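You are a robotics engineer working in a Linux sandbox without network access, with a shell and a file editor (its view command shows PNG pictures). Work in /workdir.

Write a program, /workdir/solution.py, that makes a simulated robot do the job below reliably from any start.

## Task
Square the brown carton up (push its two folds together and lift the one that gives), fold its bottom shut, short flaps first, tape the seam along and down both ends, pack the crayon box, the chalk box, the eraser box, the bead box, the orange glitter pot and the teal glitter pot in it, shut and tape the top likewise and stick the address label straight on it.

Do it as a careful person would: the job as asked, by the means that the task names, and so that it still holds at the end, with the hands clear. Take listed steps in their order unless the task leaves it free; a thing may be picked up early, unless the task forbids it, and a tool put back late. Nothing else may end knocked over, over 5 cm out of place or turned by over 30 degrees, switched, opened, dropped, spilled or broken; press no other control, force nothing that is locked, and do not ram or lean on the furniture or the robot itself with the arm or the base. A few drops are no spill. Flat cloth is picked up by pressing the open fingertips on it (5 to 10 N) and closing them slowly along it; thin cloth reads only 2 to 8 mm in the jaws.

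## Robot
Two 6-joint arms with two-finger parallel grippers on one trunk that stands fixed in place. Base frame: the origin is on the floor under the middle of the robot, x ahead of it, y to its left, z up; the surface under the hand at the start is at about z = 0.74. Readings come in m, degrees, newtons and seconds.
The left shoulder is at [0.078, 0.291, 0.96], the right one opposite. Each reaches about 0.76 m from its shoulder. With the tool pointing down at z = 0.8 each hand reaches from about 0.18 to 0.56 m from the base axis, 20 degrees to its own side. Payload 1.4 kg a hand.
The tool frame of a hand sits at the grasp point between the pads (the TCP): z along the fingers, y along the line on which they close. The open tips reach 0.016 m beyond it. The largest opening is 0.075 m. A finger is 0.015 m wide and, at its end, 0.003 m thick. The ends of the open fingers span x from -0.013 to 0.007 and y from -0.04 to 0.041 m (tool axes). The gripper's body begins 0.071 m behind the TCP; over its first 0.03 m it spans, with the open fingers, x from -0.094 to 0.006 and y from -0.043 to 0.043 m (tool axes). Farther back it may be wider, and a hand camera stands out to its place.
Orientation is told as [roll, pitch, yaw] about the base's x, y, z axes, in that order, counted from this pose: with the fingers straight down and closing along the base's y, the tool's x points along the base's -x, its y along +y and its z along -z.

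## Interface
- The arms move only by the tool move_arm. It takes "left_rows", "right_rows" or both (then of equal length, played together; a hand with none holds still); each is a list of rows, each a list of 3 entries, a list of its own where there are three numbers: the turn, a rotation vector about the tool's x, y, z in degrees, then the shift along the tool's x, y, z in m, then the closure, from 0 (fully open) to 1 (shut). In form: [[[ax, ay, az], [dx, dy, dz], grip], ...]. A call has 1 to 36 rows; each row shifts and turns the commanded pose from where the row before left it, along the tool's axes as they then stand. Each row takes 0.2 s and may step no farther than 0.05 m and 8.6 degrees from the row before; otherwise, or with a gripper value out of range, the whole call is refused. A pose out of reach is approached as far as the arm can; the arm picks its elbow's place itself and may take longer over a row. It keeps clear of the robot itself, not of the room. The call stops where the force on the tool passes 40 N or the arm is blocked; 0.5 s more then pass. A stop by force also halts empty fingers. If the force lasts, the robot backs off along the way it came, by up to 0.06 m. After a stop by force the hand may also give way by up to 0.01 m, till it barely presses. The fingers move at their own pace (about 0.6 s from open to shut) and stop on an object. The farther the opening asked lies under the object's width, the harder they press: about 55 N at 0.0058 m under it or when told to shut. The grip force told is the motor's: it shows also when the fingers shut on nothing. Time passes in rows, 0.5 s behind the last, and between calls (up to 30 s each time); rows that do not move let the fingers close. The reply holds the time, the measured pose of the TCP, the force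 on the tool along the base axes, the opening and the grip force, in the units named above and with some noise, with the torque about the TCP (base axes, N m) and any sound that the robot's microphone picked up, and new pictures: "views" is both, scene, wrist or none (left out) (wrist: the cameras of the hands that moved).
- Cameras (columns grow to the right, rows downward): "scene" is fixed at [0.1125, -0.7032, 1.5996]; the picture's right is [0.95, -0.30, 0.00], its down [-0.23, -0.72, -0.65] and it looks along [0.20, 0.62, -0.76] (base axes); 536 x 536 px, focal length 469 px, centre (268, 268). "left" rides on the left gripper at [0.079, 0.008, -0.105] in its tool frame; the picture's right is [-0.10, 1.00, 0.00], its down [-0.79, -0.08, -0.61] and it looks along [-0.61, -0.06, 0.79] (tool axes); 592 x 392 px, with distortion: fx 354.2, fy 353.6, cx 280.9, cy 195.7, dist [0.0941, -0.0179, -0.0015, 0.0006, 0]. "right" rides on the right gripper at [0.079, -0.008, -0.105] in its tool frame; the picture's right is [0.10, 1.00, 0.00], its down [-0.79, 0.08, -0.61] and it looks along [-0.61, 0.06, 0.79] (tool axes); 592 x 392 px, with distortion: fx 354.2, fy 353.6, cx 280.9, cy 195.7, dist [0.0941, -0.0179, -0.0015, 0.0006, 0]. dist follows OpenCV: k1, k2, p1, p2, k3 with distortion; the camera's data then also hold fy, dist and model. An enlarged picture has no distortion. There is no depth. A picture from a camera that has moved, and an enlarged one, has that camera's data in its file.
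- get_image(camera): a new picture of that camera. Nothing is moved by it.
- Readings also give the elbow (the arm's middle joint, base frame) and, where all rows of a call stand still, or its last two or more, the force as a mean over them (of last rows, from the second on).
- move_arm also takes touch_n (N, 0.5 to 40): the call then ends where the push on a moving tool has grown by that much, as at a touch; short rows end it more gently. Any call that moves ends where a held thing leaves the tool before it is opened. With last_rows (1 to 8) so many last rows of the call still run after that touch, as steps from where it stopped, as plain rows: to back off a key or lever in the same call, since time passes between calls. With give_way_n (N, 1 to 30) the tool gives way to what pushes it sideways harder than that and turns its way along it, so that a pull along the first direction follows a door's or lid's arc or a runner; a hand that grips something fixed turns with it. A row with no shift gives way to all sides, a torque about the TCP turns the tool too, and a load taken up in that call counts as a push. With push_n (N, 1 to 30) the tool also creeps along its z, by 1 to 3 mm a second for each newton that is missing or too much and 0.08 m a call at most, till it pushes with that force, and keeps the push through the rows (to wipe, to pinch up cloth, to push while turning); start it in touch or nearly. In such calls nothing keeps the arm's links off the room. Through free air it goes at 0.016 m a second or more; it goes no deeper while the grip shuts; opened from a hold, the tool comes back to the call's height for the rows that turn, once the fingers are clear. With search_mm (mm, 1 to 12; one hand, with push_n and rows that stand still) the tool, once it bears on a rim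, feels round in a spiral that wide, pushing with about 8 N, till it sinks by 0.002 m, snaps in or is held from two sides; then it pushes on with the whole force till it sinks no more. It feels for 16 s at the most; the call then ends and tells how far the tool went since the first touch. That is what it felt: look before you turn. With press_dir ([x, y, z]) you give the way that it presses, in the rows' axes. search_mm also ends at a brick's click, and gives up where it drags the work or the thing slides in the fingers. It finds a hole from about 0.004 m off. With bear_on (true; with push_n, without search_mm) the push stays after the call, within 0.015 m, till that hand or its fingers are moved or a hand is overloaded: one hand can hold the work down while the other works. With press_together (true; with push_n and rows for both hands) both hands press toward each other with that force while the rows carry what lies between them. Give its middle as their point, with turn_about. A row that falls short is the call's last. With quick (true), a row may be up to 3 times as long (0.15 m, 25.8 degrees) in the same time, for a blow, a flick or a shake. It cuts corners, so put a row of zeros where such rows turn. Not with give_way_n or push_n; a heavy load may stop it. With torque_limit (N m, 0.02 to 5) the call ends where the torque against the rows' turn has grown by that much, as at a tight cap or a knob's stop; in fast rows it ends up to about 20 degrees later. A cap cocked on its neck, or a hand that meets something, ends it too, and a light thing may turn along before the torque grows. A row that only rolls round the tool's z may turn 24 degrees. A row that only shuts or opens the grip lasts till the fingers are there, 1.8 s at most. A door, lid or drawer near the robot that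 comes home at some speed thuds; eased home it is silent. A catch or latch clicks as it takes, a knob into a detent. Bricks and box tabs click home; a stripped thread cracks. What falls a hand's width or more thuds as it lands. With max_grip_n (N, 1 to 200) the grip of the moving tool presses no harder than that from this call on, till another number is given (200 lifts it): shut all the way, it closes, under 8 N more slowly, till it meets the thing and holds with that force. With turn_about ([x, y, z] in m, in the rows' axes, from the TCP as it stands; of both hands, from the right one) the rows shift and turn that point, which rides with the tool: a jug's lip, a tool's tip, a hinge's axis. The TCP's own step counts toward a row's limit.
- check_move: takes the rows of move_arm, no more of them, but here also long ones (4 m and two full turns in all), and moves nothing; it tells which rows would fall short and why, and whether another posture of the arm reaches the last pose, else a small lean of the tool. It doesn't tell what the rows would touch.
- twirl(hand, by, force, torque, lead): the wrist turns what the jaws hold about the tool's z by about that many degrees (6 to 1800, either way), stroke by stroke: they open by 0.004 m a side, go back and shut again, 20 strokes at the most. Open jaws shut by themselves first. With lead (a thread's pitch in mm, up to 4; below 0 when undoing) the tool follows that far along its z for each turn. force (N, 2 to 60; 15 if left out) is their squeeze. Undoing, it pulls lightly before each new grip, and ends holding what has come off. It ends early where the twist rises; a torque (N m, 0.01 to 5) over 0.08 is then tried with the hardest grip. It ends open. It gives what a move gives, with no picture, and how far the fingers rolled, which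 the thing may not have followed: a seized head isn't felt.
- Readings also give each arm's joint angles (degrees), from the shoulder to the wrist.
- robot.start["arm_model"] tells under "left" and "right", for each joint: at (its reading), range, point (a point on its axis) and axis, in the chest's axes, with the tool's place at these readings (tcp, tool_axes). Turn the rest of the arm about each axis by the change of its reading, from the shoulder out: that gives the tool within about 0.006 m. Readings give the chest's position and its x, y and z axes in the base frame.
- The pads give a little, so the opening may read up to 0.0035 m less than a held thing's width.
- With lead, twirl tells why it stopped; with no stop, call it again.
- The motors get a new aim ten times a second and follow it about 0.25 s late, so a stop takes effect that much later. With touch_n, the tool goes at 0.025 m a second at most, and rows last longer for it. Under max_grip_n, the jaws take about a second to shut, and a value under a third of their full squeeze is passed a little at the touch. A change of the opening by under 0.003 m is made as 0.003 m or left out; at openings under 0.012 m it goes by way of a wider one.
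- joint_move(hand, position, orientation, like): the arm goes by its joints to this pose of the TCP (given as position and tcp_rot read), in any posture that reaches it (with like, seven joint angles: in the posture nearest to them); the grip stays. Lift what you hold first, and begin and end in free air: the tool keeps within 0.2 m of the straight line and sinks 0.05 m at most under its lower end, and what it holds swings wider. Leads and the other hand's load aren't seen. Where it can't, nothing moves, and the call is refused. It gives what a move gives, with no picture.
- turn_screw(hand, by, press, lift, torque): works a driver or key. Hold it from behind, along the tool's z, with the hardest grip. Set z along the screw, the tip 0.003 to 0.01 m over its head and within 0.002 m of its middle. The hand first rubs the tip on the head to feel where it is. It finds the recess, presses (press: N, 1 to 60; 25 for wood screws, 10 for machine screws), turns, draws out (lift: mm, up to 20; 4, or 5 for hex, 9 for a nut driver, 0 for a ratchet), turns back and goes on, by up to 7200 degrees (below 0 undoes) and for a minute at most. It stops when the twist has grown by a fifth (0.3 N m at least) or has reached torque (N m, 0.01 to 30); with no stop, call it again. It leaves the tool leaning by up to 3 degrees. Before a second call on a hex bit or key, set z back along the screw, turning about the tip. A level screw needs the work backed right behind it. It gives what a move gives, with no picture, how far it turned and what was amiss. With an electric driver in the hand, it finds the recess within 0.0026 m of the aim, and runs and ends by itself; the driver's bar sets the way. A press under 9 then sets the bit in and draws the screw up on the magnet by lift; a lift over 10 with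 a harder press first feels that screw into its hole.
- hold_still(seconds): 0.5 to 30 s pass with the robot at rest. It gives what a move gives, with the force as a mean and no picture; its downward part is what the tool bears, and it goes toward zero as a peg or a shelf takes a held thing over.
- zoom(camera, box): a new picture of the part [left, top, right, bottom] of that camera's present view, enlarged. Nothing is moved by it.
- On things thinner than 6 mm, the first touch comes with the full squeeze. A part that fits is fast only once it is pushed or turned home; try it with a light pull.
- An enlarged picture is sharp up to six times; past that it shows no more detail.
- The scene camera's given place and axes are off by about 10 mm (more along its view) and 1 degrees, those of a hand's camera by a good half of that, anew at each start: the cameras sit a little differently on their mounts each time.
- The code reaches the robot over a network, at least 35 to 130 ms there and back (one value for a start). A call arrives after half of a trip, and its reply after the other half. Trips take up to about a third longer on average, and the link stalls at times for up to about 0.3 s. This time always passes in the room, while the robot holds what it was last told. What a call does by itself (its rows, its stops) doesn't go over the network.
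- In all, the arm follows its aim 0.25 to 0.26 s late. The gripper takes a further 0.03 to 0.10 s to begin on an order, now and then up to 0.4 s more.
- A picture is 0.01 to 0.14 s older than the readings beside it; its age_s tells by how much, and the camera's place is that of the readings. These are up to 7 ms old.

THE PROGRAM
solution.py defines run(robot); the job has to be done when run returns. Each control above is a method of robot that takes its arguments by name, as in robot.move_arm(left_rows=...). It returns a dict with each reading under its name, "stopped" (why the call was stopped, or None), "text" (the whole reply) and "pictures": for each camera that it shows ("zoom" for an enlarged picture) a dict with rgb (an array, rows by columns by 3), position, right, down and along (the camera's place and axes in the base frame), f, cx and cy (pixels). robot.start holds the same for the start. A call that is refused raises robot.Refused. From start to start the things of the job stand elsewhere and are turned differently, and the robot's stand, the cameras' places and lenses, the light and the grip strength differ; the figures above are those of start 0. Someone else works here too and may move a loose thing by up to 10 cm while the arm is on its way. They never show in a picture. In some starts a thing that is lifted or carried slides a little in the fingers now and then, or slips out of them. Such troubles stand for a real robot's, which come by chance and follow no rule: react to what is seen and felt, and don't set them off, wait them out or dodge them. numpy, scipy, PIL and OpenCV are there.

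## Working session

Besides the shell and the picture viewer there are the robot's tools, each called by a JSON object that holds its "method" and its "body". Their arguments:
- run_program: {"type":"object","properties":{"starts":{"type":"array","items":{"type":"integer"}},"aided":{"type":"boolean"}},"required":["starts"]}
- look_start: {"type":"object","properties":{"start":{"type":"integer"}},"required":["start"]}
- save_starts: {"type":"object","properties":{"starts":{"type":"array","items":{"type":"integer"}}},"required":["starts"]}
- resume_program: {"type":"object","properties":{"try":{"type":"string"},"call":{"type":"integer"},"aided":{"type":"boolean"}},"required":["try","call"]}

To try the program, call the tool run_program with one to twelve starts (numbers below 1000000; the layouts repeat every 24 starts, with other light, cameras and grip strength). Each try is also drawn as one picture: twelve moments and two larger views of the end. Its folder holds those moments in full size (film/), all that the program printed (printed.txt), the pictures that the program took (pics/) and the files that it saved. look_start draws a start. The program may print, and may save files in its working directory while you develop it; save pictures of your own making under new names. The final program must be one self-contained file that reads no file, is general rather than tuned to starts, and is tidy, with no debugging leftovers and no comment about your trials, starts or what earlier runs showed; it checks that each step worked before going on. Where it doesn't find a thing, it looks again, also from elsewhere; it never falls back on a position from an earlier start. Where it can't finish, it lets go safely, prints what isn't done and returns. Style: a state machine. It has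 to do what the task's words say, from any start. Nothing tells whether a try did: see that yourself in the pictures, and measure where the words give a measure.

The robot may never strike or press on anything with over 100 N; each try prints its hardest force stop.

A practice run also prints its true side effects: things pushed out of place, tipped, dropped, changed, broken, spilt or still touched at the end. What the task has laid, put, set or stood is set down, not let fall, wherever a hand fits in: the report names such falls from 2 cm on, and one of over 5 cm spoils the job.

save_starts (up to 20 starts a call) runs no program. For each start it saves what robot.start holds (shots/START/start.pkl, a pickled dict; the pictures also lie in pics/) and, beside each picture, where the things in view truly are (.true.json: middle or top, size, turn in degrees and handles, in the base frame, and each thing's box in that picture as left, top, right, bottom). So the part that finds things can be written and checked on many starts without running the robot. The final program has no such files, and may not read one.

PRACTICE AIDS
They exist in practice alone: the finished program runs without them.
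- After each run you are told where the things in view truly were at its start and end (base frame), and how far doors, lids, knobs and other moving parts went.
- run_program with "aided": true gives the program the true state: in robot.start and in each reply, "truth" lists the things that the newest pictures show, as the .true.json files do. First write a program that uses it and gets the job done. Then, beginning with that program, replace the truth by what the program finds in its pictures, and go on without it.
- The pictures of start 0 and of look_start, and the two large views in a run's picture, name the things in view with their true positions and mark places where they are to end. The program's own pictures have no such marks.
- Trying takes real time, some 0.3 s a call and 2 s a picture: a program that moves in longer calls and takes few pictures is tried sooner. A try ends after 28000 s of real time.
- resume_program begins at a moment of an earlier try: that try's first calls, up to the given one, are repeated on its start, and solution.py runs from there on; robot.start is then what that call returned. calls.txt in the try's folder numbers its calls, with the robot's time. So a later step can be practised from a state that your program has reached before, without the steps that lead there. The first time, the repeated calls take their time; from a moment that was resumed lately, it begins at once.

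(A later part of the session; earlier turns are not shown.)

```bash
cd /workdir && python3 - <<'E'
exec(open('dev/ed.py').read())
sub('e_flat','flat))) < .7 else None','flat))) < 1.1 else None')
sub('h_job','''        edges = aligned_on_flat(camera, self.flat)
        if not near(before''','''        spot = spot_flat(camera) or self.flat
        edges = aligned_on_flat(camera, level(*spot.p, self.flat.yaw + wrap(spot.yaw - self.flat.yaw, 180)))
        if not near(before''')
E
cat src/g3_tape.py; grep -n "def put_finger" -B2 -A22 src/*.py | cut -d- -f3- | head -60
```

```text
# ---------------------------------------------------------------- the tape gun
#
# The gun's frame: x toward its nose, z up from the plate that it lies on. To tape, the hand must hold the
# handle with its camera toward the nose, which the wrist only manages once the gun has been laid askew.

ROLLER, ROLLER_RADIUS = vec(.143, -.05, .029), .012
GUN_BALLS = vec((.137, -.051, .014, .014), (.137, -.051, .042, .014), (.105, -.035, .028, .028), (.032, .009, .028, .056),
                (-.06, -.017, .029, .016), (-.1, -.017, .029, .016), (-.142, -.017, .029, .016))
GUN_FEET = vec((-.03, -.02, 0), (.05, .03, 0), (.06, -.04, 0))
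LEG = .042
ON_EDGE = Pose(vec(0, 0, .05), rot(Y, -21) @ rot(X, -90))
LEANING = BASE.turned(rot(X, -20), vec(0, .062, 0))


def gun_grip(tilt, turn=0, back=0.0):
    return tip_at(vec(-.055 - back, -.017, .005), rot(Y, -tilt) @ rot(Z, turn) @ DOWN)


def edge_grip(tilt, turn):
    """A grip for a gun that has fallen and stands on its roll and the end of its handle."""
    return tip_at(vec(-.06, -.002, .029), rot(X, 90) @ rot(Y, -tilt) @ rot(Z, turn) @ DOWN)


REVERSED = gun_grip(10, 180)


def is_flat(gun):
    return gun.R[2, 2] > .7


def laying(grip):
    """The hand's pose for laying the gun flat. From the side it can only lay it nearly so."""
    return grip if abs(grip.R[2, 1]) < .7 else LEANING @ grip


def gun_room(gun, obstacles):
    return min((distance_to(box, gun @ GUN_BALLS[:, :3]) - GUN_BALLS[:, 3]).min() for box in obstacles)


def grip_rooms(body, places, grips, obstacles=()):
    """For each place of the gun, the least room that the hand has for taking it in these grips."""
    return body.easiest("right", [[(place @ grip).shifted(up * Z) for grip in grips for up in (0, .07)] for place in places],
                        obstacles, width=.05)


def grip_for(body, gun, wanted):
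    """The wanted grip if there is room for it, or else the best one for the gun as it lies."""
    if is_flat(gun):
        options = [(wanted, -40)] * (wanted is not None) + [
            (gun_grip(tilt, turn, back), .01 * tilt + turn / 6 + 1000 * back)
            for tilt in (10, 16, 22, 28, 40) for turn in (0, 180) for back in (0, .03, .06)]
    else:
        options = [(edge_grip(tilt, turn), .1 * abs(tilt)) for tilt in (-20, -10, 0, 10, 20) for turn in (0, 180)]
    tall = [box for box in body.hulls(but="gun") if box.half.min() > .007]
    rooms = [grip_rooms(body, [gun], [grip], tall) for grip, _ in options]
    best = np.argmin([crowding(room, 8) + cost for room, (_, cost) in zip(rooms, options)]); log("  gun grip", best, round(options[best][1], 2), ints(rooms[0]), ints(rooms[best]))
    return options[best][0]


def gun_rest(body, held, wanted, obstacles, on_table):
    """A free place where the gun can be laid down as it is held and, if there is one, taken up in the wanted grip."""
    places = [level(x, y, TABLE, yaw) for x in np.arange(.21, .6, .015) for y in np.arange(-.63, -.1, .015)
              for yaw in (*range(-100, -20, 5), *range(20, 111, 5))]
    places, grips = [place for place in places if on_table(place @ GUN_FEET).min() > .005], [laying(held), wanted]
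    for grip in grips:
        rooms = grip_rooms(body, places, [grip])
        places = [place for place, room in zip(places, rooms) if room > min(6, rooms.max() - 3)]
    balls = np.array([place @ GUN_BALLS[:, :3] for place in places])
    gaps = np.min([(distance_to(box, balls) - GUN_BALLS[:, 3]).min(1) for box in obstacles], 0)
    rooms = grip_rooms(body, places, grips, obstacles)
    footing = np.array([min(on_table(place @ GUN_FEET).min(), .04) for place in places])
    best = np.argmax(np.minimum(1000 * gaps, 30) + np.minimum(rooms, 20) + 250 * footing - 30 * ((gaps < .008) | (rooms < 6)))
    log("  gun rest", places[best].p, round(places[best].yaw), round(1000 * gaps[best]), round(rooms[best]), round(1000 * footing[best]))
    return places[best]


def over_gun(body, gun, grip):
    body.approach("right", (gun @ grip).shifted(.07 * Z), closure(.05), 0)


def holds_gun(body, flat=True):
    return abs(body.right.width - (.021 if flat else .03)) < .007


def take_gun(body, gun, grip):
    """From above the gun, take it up; tell whether the jaws hold its handle."""
    pose, arm = gun @ grip, body.right
    body.move(right=pose.shifted(.025 * Z))
    body.settle("right")
    body.move(right=pose, speed=.05)
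    body.settle("right", tries=1)
    body.move(right=[1, 1, 1, 1], max_grip_n=200); arms("gun", ["right"])
    if not holds_gun(body, is_flat(gun)):
        body.move(right=[closure(.05)] * 3 + [pose.shifted(.07 * Z)])
        return False
    del body.things["gun"]
    arm.carry(arm.pose.inverse() @ gun, GUN_BALLS, 4.3, vec(.02, 0, .028))
    body.move(right=pose.shifted(.07 * Z), speed=.08)
    return holds_gun(body, is_flat(gun))


def lay_gun(body, gun):
    arm = body.right
    pose = gun.shifted(.004 * Z) @ laying(arm.held.inverse())
    body.travel("right", pose.shifted(.07 * Z))
    body.move(right=pose.shifted(.012 * Z), speed=.1)
    body.settle("right")
    body.move(right=pose, speed=.022)
    arm.carry()
    out = drawn_back(pose, .045 * (pose.R[2, 2] > -.5))
    body.move(right=[pose] + [closure(arm.width + .018)] * 3 + [out, out.shifted(.07 * Z)], speed=.1)


class Taping:
    """The gun's way over a shut carton. In the seam's frame x runs from the far end to the near end and z is
    the height over the lid; the gun leans into the way that it goes."""

    def __init__(self, body, carton):
        self.body, self.arm = body, body.right
        self.seam = carton.pose @ level(0, 0, HINGE_HEIGHT[LEFT] + SKIN, 180)
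        self.trim = np.zeros(3)
        self.arm.presses_at = self.arm.held @ ROLLER

    def pose(self, x, z, lean):
        R = np.column_stack([-sin(lean) * X - cos(lean) * Z, sin(lean) * Z - cos(lean) * X, Y])
        return self.seam @ Pose(vec(x, 0, z) + self.trim - R @ ROLLER, R) @ self.arm.held.inverse()

    @property
    def roller(self):
        return self.seam.local(self.arm.pose @ self.arm.presses_at)

    def roll(self, x, z, lean, push_x=0.0, push_z=0.0):
        """Go to a place, pressing. What the soft arm falls short of it across the push is added next time."""
        push = vec(push_x, 0, push_z)
        self.body.move(right=(self.pose(x, z, lean), self.seam.R @ push), speed=.05)
        short = vec(x, 0, z) - self.roller
        self.trim = np.clip(self.trim + .6 * (short - dot(short, unit(push)) * unit(push)), -.025, .025)
        log("  #%d" % self.body.robot.calls, ints(vec(1000 * x, 1000 * z, lean, push_x, push_z)), ints(1000 * self.roller), "trim", ints(1000 * self.trim))
        if .005 - END < self.roller[0] < END - .02 and self.roller[2] < -.005:
            raise Trouble("the carton has given way to the gun")

    def begin(self):
        """Up the far wall, over its edge and on until the roller holds both flaps.

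        The soft arm springs ahead from the edge. So the push turns downward as soon as the roller is up on it."""
        wall = -END - ROLLER_RADIUS
        self.body.approach("right", self.pose(wall - .03, -LEG, -15), None, 0)
        self.body.move(right=self.pose(wall - .014, -LEG, -15), speed=.05)
        self.body.settle("right")
        self.trim[2], self.body.heard = .008, ""
        self.roll(wall, -LEG, -15, 3)
        wall = self.roller[0]
        for z in (-LEG, -.031, -.022, -.015):
            self.roll(wall, z, -15, 5)
        if "rip" not in self.body.heard:
            raise Trouble("the tape does not unwind")
        climbed = rounded = 0
        while True:
            x, _, z = self.roller
            wall = x if z < -.004 else wall
            if x > wall + .014:
                break
            if climbed + rounded > 24:
                raise Trouble("the roller does not get over the edge")
            if x < wall + .0095:
                self.roll(wall, min(.003 * climbed - .011, z + .012, .024), -15, max(.4 * climbed - 2, 2))
                climbed += 1
            else:
                self.trim[::2] = 0
                self.roll(x + .003, max(z, .004), -15, min(2 + .6 * rounded, 6), -1 - .2 * rounded)
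                rounded += 1
        self.trim[::2] = 0
        for x in np.linspace(max(x - .008, wall + .02), -.02, 5):
            self.roll(x, ROLLER_RADIUS, 25 + 250 * x, 0, -6)
            if self.roller[2] < -.005:
                raise Trouble("the roller has not got over the edge")

    def finish(self):
        """Along the seam, over the near edge and down the wall, ever harder until tape is heard to unwind there.

        Then tip the blade into the tape."""
        for x in (.01, .045, .075, END - .01):
            self.roll(x, ROLLER_RADIUS, 25 + 250 * x, 0, -6)
        top = self.roller[2]
        for _ in range(12):
            x, _, z = self.roller
            if z < top - ROLLER_RADIUS - .005:
                break
            round_edge = np.degrees(np.arccos(np.clip(1 - (top - z - .002) / ROLLER_RADIUS, 0, 1)))
            ahead = min(round_edge + 20, 90)
            self.roll(x + .007 * cos(ahead), z - .007 * sin(ahead), 52, -3 * sin(round_edge), -3 * cos(round_edge))
        wall, self.trim[0] = self.roller[0], 0
        self.roll(wall, min(-.015, self.roller[2]), 52, -9)
        if self.roller[2] > -LEG / 2:
            self.body.heard = ""
        for push in (9, 12, 15):
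            for z in (-.03, -LEG):
                self.roll(wall, z, 52, -push)
            if "rip" in self.body.heard:
                break
        for lean in (38, 25):
            self.roll(wall, -LEG, lean, -7)
        self.body.move(right=[(self.pose(wall + .035, -.04, 25), FREE), self.pose(wall + .04, .05, 25)], speed=.08)

    def hold_down(self, carton):
        """Move the left hand from the seam to the left flap, to hold the carton against the gun."""
        ways = stack([self.pose(*key) for key in ((-.02, .012, 20), (.04, .012, 35), (.09, .012, 48), (.12, .01, 52), (.12, -LEG, 52),
                                                  (.16, .05, 25))])
        put_finger(self.body, "left", [self.seam @ vec(0, -.06, .002)], carton, 18, self.arm.angles(ways))


src/g6_label.py:26:def put_finger(body, hand, points, carton, force, partners):
    """Press shut fingertips on the lid at the first of these points; give tool axes that suit them all."""
    arm = body.arms[hand]
    R = body.attitude(hand, [points[0] + .03 * Z, *points[::-1]], [TABLE_TOP] + body.surroundings,
                      [[carton.hull]] * (len(points) + 1), partners)
    if arm.force.any():
        body.move(**{hand: [FREE, arm.aimed.shifted(.04 * Z)]}, speed=.08)
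    body.approach(hand, tip_at(points[0] + .025 * Z, R), 1, 0)
    body.move(**{hand: [tip_at(points[0], R), -force * Z]}, speed=.05)
    return R


class Labelling:
    """The right hand pinches the label's free end, draws it off, and lays it from its other end on.

    The pinch has a bearing in the label's plane and one or the other finger on top. The hand cannot be
    held level, so the held end is pitched and twisted, at the feeder and over the lid, as far as needed.
    A twisted label lands askew, so the plan may choose one of the other places for the carton."""

    def __init__(self, body, label, carton, elsewhere=()):
        self.body, self.label, self.taken = body, label, False
        self.others = [TABLE_TOP] + [thing for name, thing in body.things.items() if name not in ("carton", "feeder")]
        bends, picks = [(pitch, twist) for pitch in (0, 10, 20, 30, 40) for twist in (0, 10, 20, 30, 38)], {}
```

```bash
cd /workdir && for s in 273 275; do grep -a -B14 "TROUBLE tape" runs/158_start$s/log.txt | cut -c1-230; echo; done; grep -a -B42 "tape seen \[0. " runs/158_start268/log.txt | cut -c1-200
```

```text
  #361 (-106,4,-15,2,-1) (-80,1,4) trim (-3,-4,-6)
  #362 t624 move_arm !!  heard: rip
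  #362 (-88,12,3,0,-6) (-76,-3,6) trim (-7,-3,0)
  #363 (-71,12,7,0,-6) (-76,-2,6) trim (-4,-1,0)
  #364 t626 move_arm !!  heard: rip
  #364 (-54,12,12,0,-6) (-66,0,7) trim (3,-1,0)
  #365 t628 move_arm !!  heard: rip
  #365 (-37,12,16,0,-6) (-40,-1,7) trim (5,-1,0)
  #366 t629 move_arm !!  heard: rip
  #366 (-20,12,20,0,-6) (-23,-1,7) trim (7,-1,0)
#367 begun l (-64,5,56) e(6,-3,8) r3 f(4,1,-18) w70 | r (-22,30,252) e(7,2,-5) r1 f(-2,-3,-1) w22 T(513,-31,861) -50  Kb:90 Fb:90 Lb:90 Rb:90 Kw:91 Lw:89 in (513,-30,901) -50.0
  attitude left (-5,-5,-5,-5,-5,-5,-5,-5) (57,48,-67)
#368 t632 trouble l (474,26,947) e(-1,-2,-2) r(-1,0,0) f(-2,2,1) w70 F4 L(-10,-9,10) | r (522,4,1113) e(5,-4,-5) r(-1,0,0) f(-3,-1,-1) w22 F6 L(-10,9,-10)
   #369 trouble T(513,-31,861) -50  Kb:90 Fb:90 Lb:90 Rb:90 Kw:91 Lw:89 in (513,-30,901) -50.0
TROUBLE tape the left arm cannot reach @tape:3193>hold_down:1995>put_finger:2254>approach:966>travel:940

  #299 (-106,4,-15,2,-1) (-86,-6,4) trim (-2,1,-5)
  #300 t515 move_arm !!  heard: rip
  #300 (-94,12,2,0,-6) (-80,2,5) trim (-8,-1,0)
  #301 (-75,12,6,0,-6) (-82,3,5) trim (-4,-2,0)
  #302 t518 move_arm !!  heard: rip
  #302 (-57,12,11,0,-6) (-69,0,5) trim (3,-2,0)
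  #303 t519 move_arm !!  heard: rip
  #303 (-38,12,15,0,-6) (-42,1,5) trim (6,-3,0)
  #304 t521 move_arm !!  heard: rip
  #304 (-20,12,20,0,-6) (-21,1,6) trim (7,-3,0)
#305 begun l (-68,2,57) e(7,-4,8) r3 f(5,1,-17) w70 | r (-24,22,252) e(5,1,-7) r1 f(-1,-1,-4) w22 T(500,-48,861) -43  Kb:90 Fb:90 Lb:90 Kw:91 Lw:89 in (499,-46,901) -42.0
  attitude left (-5,-5,-5,-5,-5,-5,-5,-5) (45,-38,-81)
#306 t523 trouble l (450,7,949) e(2,0,-1) r(-1,0,0) f(-5,4,3) w70 F4 L(-10,-9,10) | r (497,-15,1113) e(4,-3,-7) r(-1,0,-1) f(-1,0,-4) w22 F6 L(-10,9,-10)
   #307 trouble T(500,-47,861) -43  Kb:90 Fb:90 Lb:90 Rb:90 Kw:91 Lw:89 in (499,-46,901) -42.0
TROUBLE tape the left arm cannot reach @tape:3193>hold_down:1995>put_finger:2254>approach:966>travel:940

  #800 (-120,-15,-15,5,0) (-119,3,-20) trim (0,0,18)
  #801 (-119,-11,-15,2,0) (-118,4,-13) trim (0,-2,20)
  #802 (-118,-8,-15,2,0) (-118,1,-7) trim (0,-3,19)
  #803 (-118,-5,-15,2,0) (-113,0,-1) trim (0,-3,17)
  #804 (-118,-2,-15,2,0) (-112,0,1) trim (0,-3,15)
  #805 (-118,1,-15,2,0) (-111,0,2) trim (0,-3,14)
  #806 (-118,4,-15,2,0) (-99,2,6) trim (0,-4,13)
  #807 t1418 move_arm !!  heard: rip
  #807 (-98,12,1,0,-6) (-84,0,7) trim (-8,-4,0)
  #808 (-78,12,5,0,-6) (-85,-1,7) trim (-4,-4,0)
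  #809 (-59,12,10,0,-6) (-74,-3,7) trim (5,-2,0)
  #810 t1422 move_arm !!  heard: rip
  #810 (-39,12,15,0,-6) (-46,-1,8) trim (9,-1,0)
  #811 t1424 move_arm !!  heard: rip
  #811 (-20,12,20,0,-6) (-19,1,8) trim (8,-1,0)
#812 begun l (-63,6,57) e(4,-4,7) r2 f(3,1,-16) w70 | r (-17,28,255) e(6,1,-5) r1 f(-1,-2,-3) w22 T(469,-43,787) -38  Kb:90 Kt:90 Ft:90 Rt:90 Kw:92 Rw:88 in (471,-46,748) 140.0
  attitude left (21,14,9,21,5,-5,12,-6) (17,-94,-31)
#817 held l (7,63,54) e(2,1,3) r0 f(1,0,-18) w0 | r (-17,28,255) e(6,0,-5) r1 f(-1,-2,-3) w22 T(468,-44,787) -39  Kb:90 Kt:90 Ft:90 Lt:90 Rt:90 Kw:92 in (471,-46,748) 140.0
  #818 t1437 move_arm !!  heard: rip
  #818 (10,12,28,0,-6) (13,-1,8) trim (6,-1,0)
  #819 t1439 move_arm !!  heard: rip
  #819 (45,12,36,0,-6) (46,3,8) trim (6,-3,0)
  #820 t1440 move_arm !!  heard: rip
  #820 (75,12,44,0,-6) (71,3,8) trim (8,-5,0)
  #821 t1442 move_arm !!  heard: rip
  #821 (99,12,50,0,-6) (96,2,8) trim (10,-5,0)
  #822 (103,6,52,0,-3) (101,0,7) trim (11,-6,0)
  #823 (107,5,52,0,-3) (104,0,7) trim (13,-5,0)
  #824 (111,5,52,0,-3) (121,2,-11) trim (7,-7,0)
  #825 t1446 move_arm !!  heard: rip
  #825 (121,-15,52,-9,0) (117,0,-19) trim (0,-7,2)
  #826 t1447 move_arm !!  heard: rip
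  #826 (121,-30,52,-9,0) (116,-2,-28) trim (0,-5,1)
  #827 (121,-42,52,-9,0) (117,-2,-40) trim (0,-4,0)
  #828 t1450 move_arm !!  heard: rip, snap
  #828 (121,-42,38,-7,0) (116,-2,-43) trim (0,-3,1)
  #829 (121,-42,25,-7,0) (121,-3,-42) trim (0,-1,1)
#831 cut l (6,62,55) e(2,0,3) r1 f(1,0,-18) w0 | r (-209,35,289) e(3,5,-5) r1 f(-3,-9,8) w22 T(468,-44,787) -39  Kb:90 Kt:90 Ft:90 Lt:90 Rt:90 Kw:92 in (471,-46,748) 140.0
   #840 gun (411,-629) 25 o0.81 c1.41 s0.28 err (8,3) 1
== check_tape #843 t1482 wall 2107
   #844 carton o0.00 c0.00 s0.00 |  Rt:90 Kw:92 Rw:88 in (546,212,748) 171.0
   #848 carton (518,248,788) -91 th90 (90,90,90,90) o0.83 c1.61 s1.64 |  Ft:90 Rt:90 Kw:92 Rw:88 in (546,212,748) 171.0
  tape seen [0.   0.07 0.  ]
```

```bash
cd /workdir && ls runs/158_start268/s08[1-6]* | xargs -n1 basename | tr '\n' ' '; sed -n '829,846p' runs/158_start268/calls.txt | cut -c1-150; R=runs/158_start268; python3 dev/mont.py tmp/m.png 3 .7 $(ls $R/s081[7]* $R/s083* $R/s084[0-8]* | head -6); grep -a -A25 "tape seen \[0. " runs/158_start268/log.txt | cut -c1-170 | grep -av "heard"
```

```text
s0812_begun.jpg s0817_held.jpg s0831_cut.jpg s0840_gun0.jpg s0844_check_tape0.jpg s0848_check_tape0.jpg s0848_check_tape1.jpg s0852_tape_left.jpg s0856_tape_right.jpg s0866_check_tape0.jpg s0866_check_tape1.jpg s0866_check_tape2.jpg 829 1451.3 s move_arm
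830 1453.7 s move_arm
831 1453.8 s zoom
832 1462.6 s move_arm
833 1463.3 s move_arm
834 1464.5 s move_arm
835 1465.5 s move_arm
836 1466.5 s move_arm
837 1467.5 s move_arm
838 1468.6 s move_arm
839 1471.2 s move_arm
840 1471.2 s get_image
841 1473.9 s move_arm
842 1478.3 s move_arm
843 1482.4 s move_arm
844 1482.5 s zoom
845 1489.8 s move_arm
846 1490.8 s hold_still
  tape seen [0.   0.07 0.  ]
   #866 carton (550,210,788) -62 th80 (90,90,90,90) o0.84 c1.29 s2.76 |  Kb:90 Kt:90 Ft:90 Lt:90 Rt:90 Kw:92 Rw:88 in (546,212,748) 171.0
   #875 carton (548,210,788) -9 th94 (90,90,90,90) o0.95 c1.81 s2.81 |  Kb:90 Kt:90 Ft:90 Lt:90 Rt:90 Kw:92 Rw:88 in (546,212,748) 171.0
== centre #875 t1570 wall 2209
  attitudes (21,20,18,20,20,21,21,22,22,21,20,19,19,18,17) (43,-75,-50) (15,-85,-50)
  attitudes (22,22,22,22,22,22,22,22,22,22,21,20,19,19,19) (48,82,-31) (48,82,-31)
  slide 15 of 15 (0,79,-15,0,-79,-15) (118,118,121,122,122,122,122,123,123,124,124,125,126,127,127)
#885 t1606 clamp l (556,287,771) e(-3,-2,-2) r(0,1,1) f(0,-8,0) w0 F12 L(-10,9,-10) | r (534,133,776) e(-1,3,3) r(1,0,0) f(2,10,-2) w0 F14 L(13,-9,10)
#886 t1607 clamp l (557,287,771) e(-3,-3,-3) r(0,1,1) f(-1,-8,0) w0 F11 L(-10,9,-10) | r (534,133,776) e(-1,3,2) r(1,0,0) f(2,10,-2) w0 F16 L(13,-9,10)
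#887 t1608 clamp l (557,273,771) e(0,2,-2) r(0,0,0) f(0,-10,-1) w0 F14 L(-10,9,-10) | r (526,120,776) e(-1,9,3) r(1,-1,1) f(-1,4,1) w0 F6 L(-10,9,-10)
#888 t1610 clamp l (563,253,771) e(8,1,-2) r(1,-2,1) f(-6,-8,3) w0 F6 L(10,-9,10) | r (514,106,776) e(-5,12,3) r(1,-1,2) f(-1,3,2) w0 F4 L(-10,9,-10)
#889 t1611 clamp l (545,235,772) e(-7,2,-1) r(-1,1,1) f(-2,-10,-1) w0 F15 L(-10,9,-10) | r (511,83,776) e(1,7,2) r(1,-1,1) f(1,5,1) w0 F6 L(-10,9,-10)
#890 t1612 clamp l (549,215,772) e(0,1,-1) r(-1,0,1) f(-2,-10,-1) w0 F16 L(-10,9,-10) | r (498,69,776) e(-4,10,3) r(1,-1,2) f(-1,2,2) w0 F5 L(-10,9,-10)
#891 t1613 clamp l (544,196,772) e(-2,2,-1) r(-1,1,1) f(-2,-10,-3) w0 F15 L(-10,9,-10) | r (495,50,776) e(0,8,3) r(1,-1,1) f(1,3,2) w0 F5 L(-10,9,-10)
#892 t1614 clamp l (542,176,772) e(-1,1,-1) r(-1,1,0) f(-2,-10,-2) w0 F14 L(-10,9,-10) | r (488,31,776) e(2,7,3) r(1,-1,1) f(0,3,1) w0 F6 L(-10,9,-10)
#893 t1615 clamp l (537,156,772) e(-3,1,-1) r(-1,1,1) f(-2,-10,-3) w0 F14 L(-10,9,-10) | r (481,12,776) e(3,6,3) r(1,-1,0) f(0,3,1) w0 F4 L(-10,9,-10)
#894 t1616 clamp l (538,136,773) e(0,1,0) r(-1,0,0) f(-2,-10,-3) w0 F14 L(-10,9,-10) | r (470,-3,776) e(0,8,3) r(1,-1,1) f(0,2,2) w0 F4 L(-10,9,-10)
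#895 t1617 clamp l (531,116,773) e(-3,1,-1) r(-1,1,0) f(-2,-10,-3) w0 F13 L(-10,9,-10) | r (466,-25,776) e(5,4,3) r(1,-1,0) f(1,4,2) w0 F6 L(-10,9,-10)
#896 t1618 clamp l (531,96,773) e(-1,0,0) r(-1,1,0) f(-2,-10,-2) w0 F13 L(-10,9,-10) | r (455,-40,776) e(2,7,3) r(1,-1,0) f(0,2,2) w0 F5 L(-10,9,-10)
#897 t1620 clamp l (525,76,773) e(-3,1,-1) r(-1,1,0) f(-3,-9,-2) w0 F14 L(-10,9,-10) | r (449,-59,776) e(4,4,3) r(1,-1,0) f(1,3,2) w0 F5 L(-10,9,-10)
#898 t1621 clamp l (524,57,773) e(-2,1,0) r(-1,1,0) f(-3,-10,-2) w0 F12 L(-10,9,-10) | r (441,-75,776) e(4,6,3) r(1,-2,0) f(0,2,2) w0 F5 L(-10,9,-10)
#899 t1622 clamp l (517,36,773) e(-5,1,0) r(-1,1,0) f(-3,-10,-2) w0 F10 L(-5,9,-10) | r (435,-95,776) e(6,2,3) r(0,-2,0) f(1,3,1) w0 F6 L(-10,9,-10)
#900 t1623 clamp l (516,17,773) e(-3,2,0) r(0,1,0) f(-3,-9,-2) w0 F9 L(9,2,-10) | r (426,-110,777) e(5,5,4) r(0,-2,0) f(0,1,1) w0 F4 L(-10,9,4)
   #902 carton (467,-50,788) -37 th94 (90,90,90,90) o0.97 c1.94 s1.00 |  Kb:90 Fb:90 Kt:90 Ft:90 Rt:90 Kw:92 Rw:88 in (467,-52,748) 144.0
== centre #902 t1625 wall 2281
== tape #902 t1625 wall 2281
```

View /workdir/tmp/m.png

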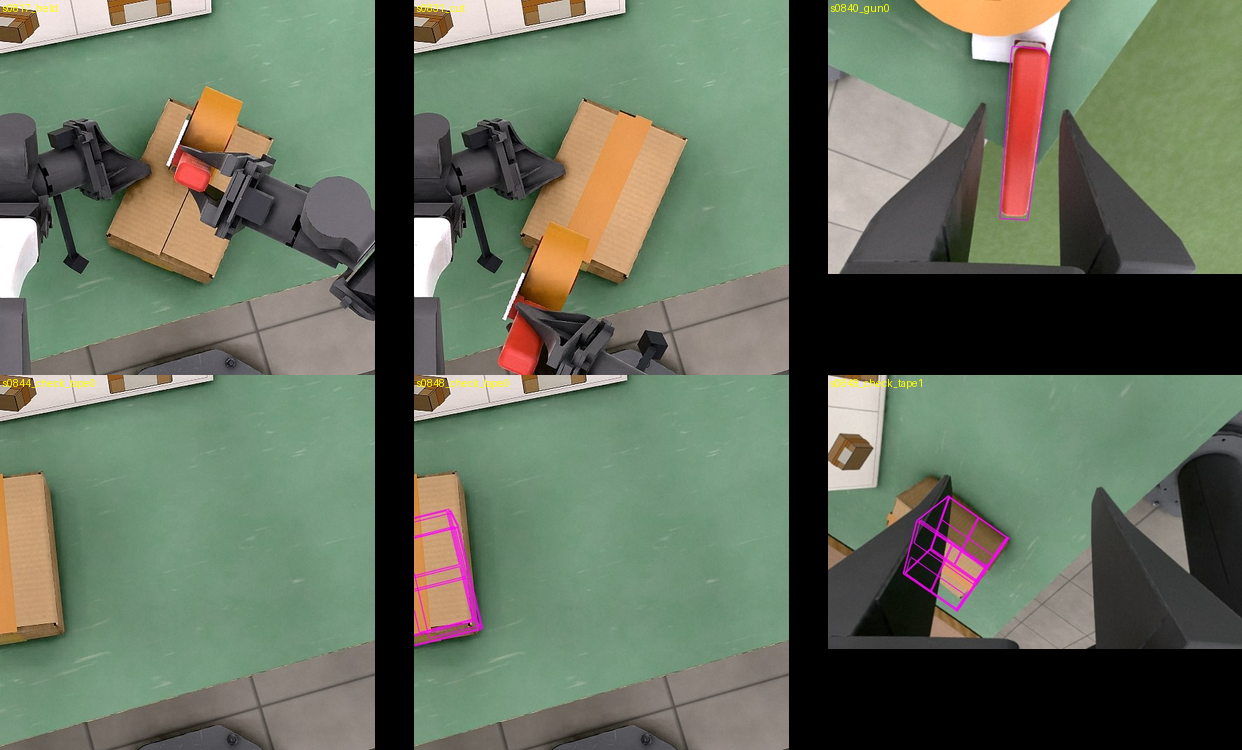

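```bash
cd /workdir && cat src/*.py > tmp/lib.py && cd dev && cat > t302.py <<'E'
from off import *
job=load_job('158_start268/ck_0843'); b=job.body
d=pickle.load(open('/workdir/runs/158_start268/d0840_gun0.pkl','rb'))
C=job.carton; print(C.pose.p,C.pose.yaw, list(b.things), b.things['carton'].pose.p, b.things['carton'].upper)
for h,a in b.arms.items(): print(h,'end q',a.q); a.q=a.aim=d['q'][h][0]; a.width=d['q'][h][2]; print(a.q)
a=b.left; a.grip=1
P=a.pose.shifted(.04*Z); a.q=a.aim=a.angles(P); print(P.p,P.R[:,2], b.parks['left'].p)
def play(paths,**k):
    for h,path in paths.items():
        q=np.array([p[0] for p in path]); m,r=b.arms[h].balls(q)
        dd=distance_to(C.hull,m)-r
        for k in range(len(q)): print(k,ints(q[k]),ints(1000*b.arms[h].pose_at(q[k]).p),'gap %.0f b%d'%(1000*dd[k].min(),dd[k].argmin()))
b.play=play
b.park('left')
E
python3 t302.py; cat ../src/b_arm.py | sed -n 1,248p | grep -n "BALLS\|def " | head -60
```

```text
[ 0.472 -0.044  0.788] -39.510026555784975 ['card', 'carton', 'feeder', 'gun'] [ 0.472 -0.044  0.788] (np.float64(90.0), np.float64(90.0), np.float64(91.44), np.float64(93.91))
left end q [-52.965  16.665  92.055  71.286  93.059 -11.181]
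[ 16.543  51.567  94.653 -19.465  33.665  30.767]
right end q [-75.027  17.046  91.369  71.855  92.197 -11.435]
[-59.31   48.591  72.118  58.133  80.772  97.184]
[0.504 0.017 0.876] [ 0.162 -0.934 -0.317] [0.238 0.554 0.95 ]
0 (13,44,94,-9,37,28) (524,52,876) gap 37 b9
1 (9,43,94,-4,40,26) (539,89,876) gap 67 b18
2 (5,41,94,1,43,24) (550,128,876) gap 101 b18
3 (1,40,94,5,47,22) (557,168,876) gap 135 b18
4 (-3,38,93,10,50,19) (559,208,877) gap 167 b18
5 (-6,36,93,15,53,17) (556,248,877) gap 196 b18
6 (-10,35,93,19,57,15) (548,287,879) gap 225 b18
7 (-14,33,93,24,60,12) (536,326,880) gap 254 b18
8 (-18,32,93,29,63,10) (520,363,883) gap 283 b18
9 (-22,30,93,34,66,8) (500,397,886) gap 312 b18
10 (-26,28,92,38,70,6) (476,429,890) gap 340 b18
11 (-29,27,92,43,73,3) (448,458,895) gap 367 b18
12 (-33,25,92,48,76,1) (418,484,901) gap 394 b18
13 (-37,24,92,52,80,-1) (385,506,909) gap 419 b18
14 (-41,22,92,57,83,-4) (350,524,917) gap 433 b0
15 (-45,20,92,62,86,-6) (313,538,927) gap 438 b0
16 (-49,19,92,67,90,-9) (276,548,938) gap 443 b0
17 (-53,17,91,72,93,-11) (238,554,950) gap 447 b0
18 (-53,17,91,72,93,-11) (238,554,950) gap 447 b0
19:FINGER_BALLS = vec((-.003, .002, .008, .008), (-.002, .004, -.008, .008), (-.017, .004, -.009, .008),
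22:LINKS, TIP_BALLS, HAND_BALLS = 9, [9, 10, 11, 18, 19, 20], range(9, 41)
24:PALM_BALLS = vec(*[(x, y, -.086, .017) for x in (-.009, -.044, -.079) for y in (-.031, 0, .031)],
29:def chain(hand, q):
36:    def pitched(angle):
60:def joint_angles(hand, pose):
81:def levers(hand, q, point):
88:def room_in_joints(q):
95:def foot_error(hand, errors):
100:def joint_errors(hand, q, errors):
104:def true_chain(hand, q, errors):
111:def read_pose(reply, hand):
116:def pointing(toward, tilt, roll=0.0):
121:def tip_at(point, R):
126:def drawn_back(pose, distance):
130:def closure(width):
137:    def __init__(self, hand, reply):
151:    def read(self, reply):
155:    def carry(self, held=None, balls=np.zeros((0, 4)), weight=0.0, weight_at=np.zeros(3)):
162:    def pinching(self):
165:    def pose_at(self, q):
170:    def strain(self):
174:    def bias_for(self, q, force):
181:    def force_for(self, deflection):
187:    def felt(self):
192:    def wanting(self):
197:    def pose(self):
201:    def aimed(self):
205:    def tip(self):
209:    def lag(self):
212:    def angles(self, pose):
218:    def room(self, *poses):
221:    def in_joints(self, rows):
231:    def balls(self, q, width=None):
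234:        finger = FINGER_BALLS + vec(0, (self.width if width is None else width) / 2, 0, 0)
235:        tool = np.vstack([finger, finger * vec(1, -1, 1, 1), PALM_BALLS, self.load])
242:    def claim(self, q, middles, radii, force):
```

```bash
cd /workdir && cat > dev/z1.py <<'E'
SNAPS = True
def experiment(job, body):
    for h, arm in body.arms.items():
        arm.sent, arm.aim, arm.force = read_pose(SPY.start, h), arm.q, np.zeros(3); arm.lead = arm.bias = np.zeros(6)
    body.left.grip = 1
    arms('start'); snap('a', None, .16); keep(body.picture('left'), 'hand')
    for k in range(4):
        body.move(left=body.left.aimed.shifted(vec(.01, .04, 0))); arms('step'); snap('b', None, .22)
E
bash dev/b.sh dev/z1.py 158_start268/843
```

```text
resume: runs/158_start268/ck_0843_check_tape.pkl at 1482.4
```

{"method": "resume_program", "body": {"try": "158_start268", "call": 841, "aided": true}}

```text
start 268: the program ran to its end; ended at 1479 s after 10 calls; force stops 0; side effects: none; picture: runs/159_start268/film.png
truly, at the start (base frame, m): brown carton middle [0.461, 0.031, 0.742], turned -108.0 degrees; crayon box middle [0.526, 0.485, 0.75], turned -61.0 degrees; brown carton inside top [0.423, 0.043, 0.818], turned -108.0 degrees; chalk box middle [0.666, 0.34, 0.752], turned -46.0 degrees; eraser box middle [0.505, 0.237, 0.754], turned -136.0 degrees; bead box middle [0.605, 0.2, 0.755], turned 74.0 degrees; orange glitter pot middle [0.409, 0.222, 0.761], turned -4.0 degrees; teal glitter pot middle [0.52, 0.334, 0.761], turned 72.0 degrees; address label middle [0.372, -0.466, 0.815], turned -71.0 degrees; brown carton back bottom flap middle [0.335, -0.086, 0.751], turned to 0.0 degrees (shut 90.0, open 0.0); brown carton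 back wall middle [0.415, -0.112, 0.751], turned to 178.0 degrees (shut 90.0, open 0.0); brown carton front bottom flap middle [0.381, 0.057, 0.742], turned to 0.0 degrees (shut 90.0, open 0.0); brown carton left bottom flap middle [0.394, 0.084, 0.748], turned to 0.0 degrees (shut 90.0, open 0.0); brown carton back top flap middle [0.495, -0.138, 0.751], turned to 0.0 degrees (shut 90.0, open 0.0); brown carton left wall middle [0.47, 0.059, 0.748], turned to 2.0 degrees (shut 90.0, open 0.0); brown carton front top flap middle [0.541, 0.005, 0.742], turned to 0.0 degrees (shut 90.0, open 0.0)
truly, at the end (base frame, m): brown carton middle [0.459, -0.005, 0.787], turned 143.0 degrees; chalk box middle [0.573, 0.054, 0.759], turned -39.0 degrees; bead box middle [0.58, 0.039, 0.786], turned -34.0 degrees; address label middle [0.372, -0.466, 0.815], turned -71.0 degrees; red tape gun middle [0.403, -0.632, 0.769], turned 24.0 degrees; brown carton back top flap middle [0.525, 0.09, 0.833], turned to 90.3 degrees (shut 90.0, open 0.0); brown carton back wall middle [0.548, 0.121, 0.787], turned to 92.3 degrees (shut 90.0, open 0.0); brown carton right top flap middle [0.45, 0.101, 0.829], turned to 90.0 degrees (shut 90.0, open 0.0); brown carton left top flap middle [0.558, 0.015, 0.829], turned to 90.0 degrees (shut 90.0, open 0.0); brown carton back bottom flap middle [0.525, 0.09, 0.742], turned to 90.0 degrees (shut 90.0, open 0.0); brown carton right wall middle [0.419, 0.123, 0.787], turned to 87.7 degrees (shut 90.0, open 0.0); brown carton front top flap middle [0.483, 0.026, 0.833], turned to 90.2 degrees (shut 90.0, open 0.0); brown carton left wall middle [0.589, -0.007, 0.787], turned to 87.7 degrees (shut 90.0, open 0.0); label feeder middle [0.396,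 -0.457, 0.777], turned -71.0 degrees; leaflet middle [0.85, 0.041, 0.873], turned -94.0 degrees
truly, parts that move: brown carton back bottom flap turns from 90 (shut) to 0 (open) degrees: 0 at the start, -6.9 to 90.3 on the way, 90 at the end; brown carton back wall turns from 90 (shut) to 0 (open) degrees: 178 at the start, 50.6 to 178 on the way, 92.3 at the end; brown carton front bottom flap turns from 90 (shut) to 0 (open) degrees: 0 at the start, -1.1 to 90.3 on the way, 90 at the end; brown carton left bottom flap turns from 90 (shut) to 0 (open) degrees: 0 at the start, -0.1 to 106.3 on the way, 89.7 at the end; brown carton back top flap turns from 90 (shut) to 0 (open) degrees: 0 at the start, -0.1 to 90.3 on the way, 90.3 at the end; brown carton left wall turns from 90 (shut) to 0 (open) degrees: 2 at the start, 2 to 129.4 on the way, 87.7 at the end; brown carton front top flap turns from 90 (shut) to 0 (open) degrees: 0 at the start, -2.6 to 90.3 on the way, 90.2 at the end; brown carton left top flap turns from 90 (shut) to 0 (open) degrees: 0 at the start, -3.2 to 103.2 on the way, 90 at the end
state check_tape todo 3
```

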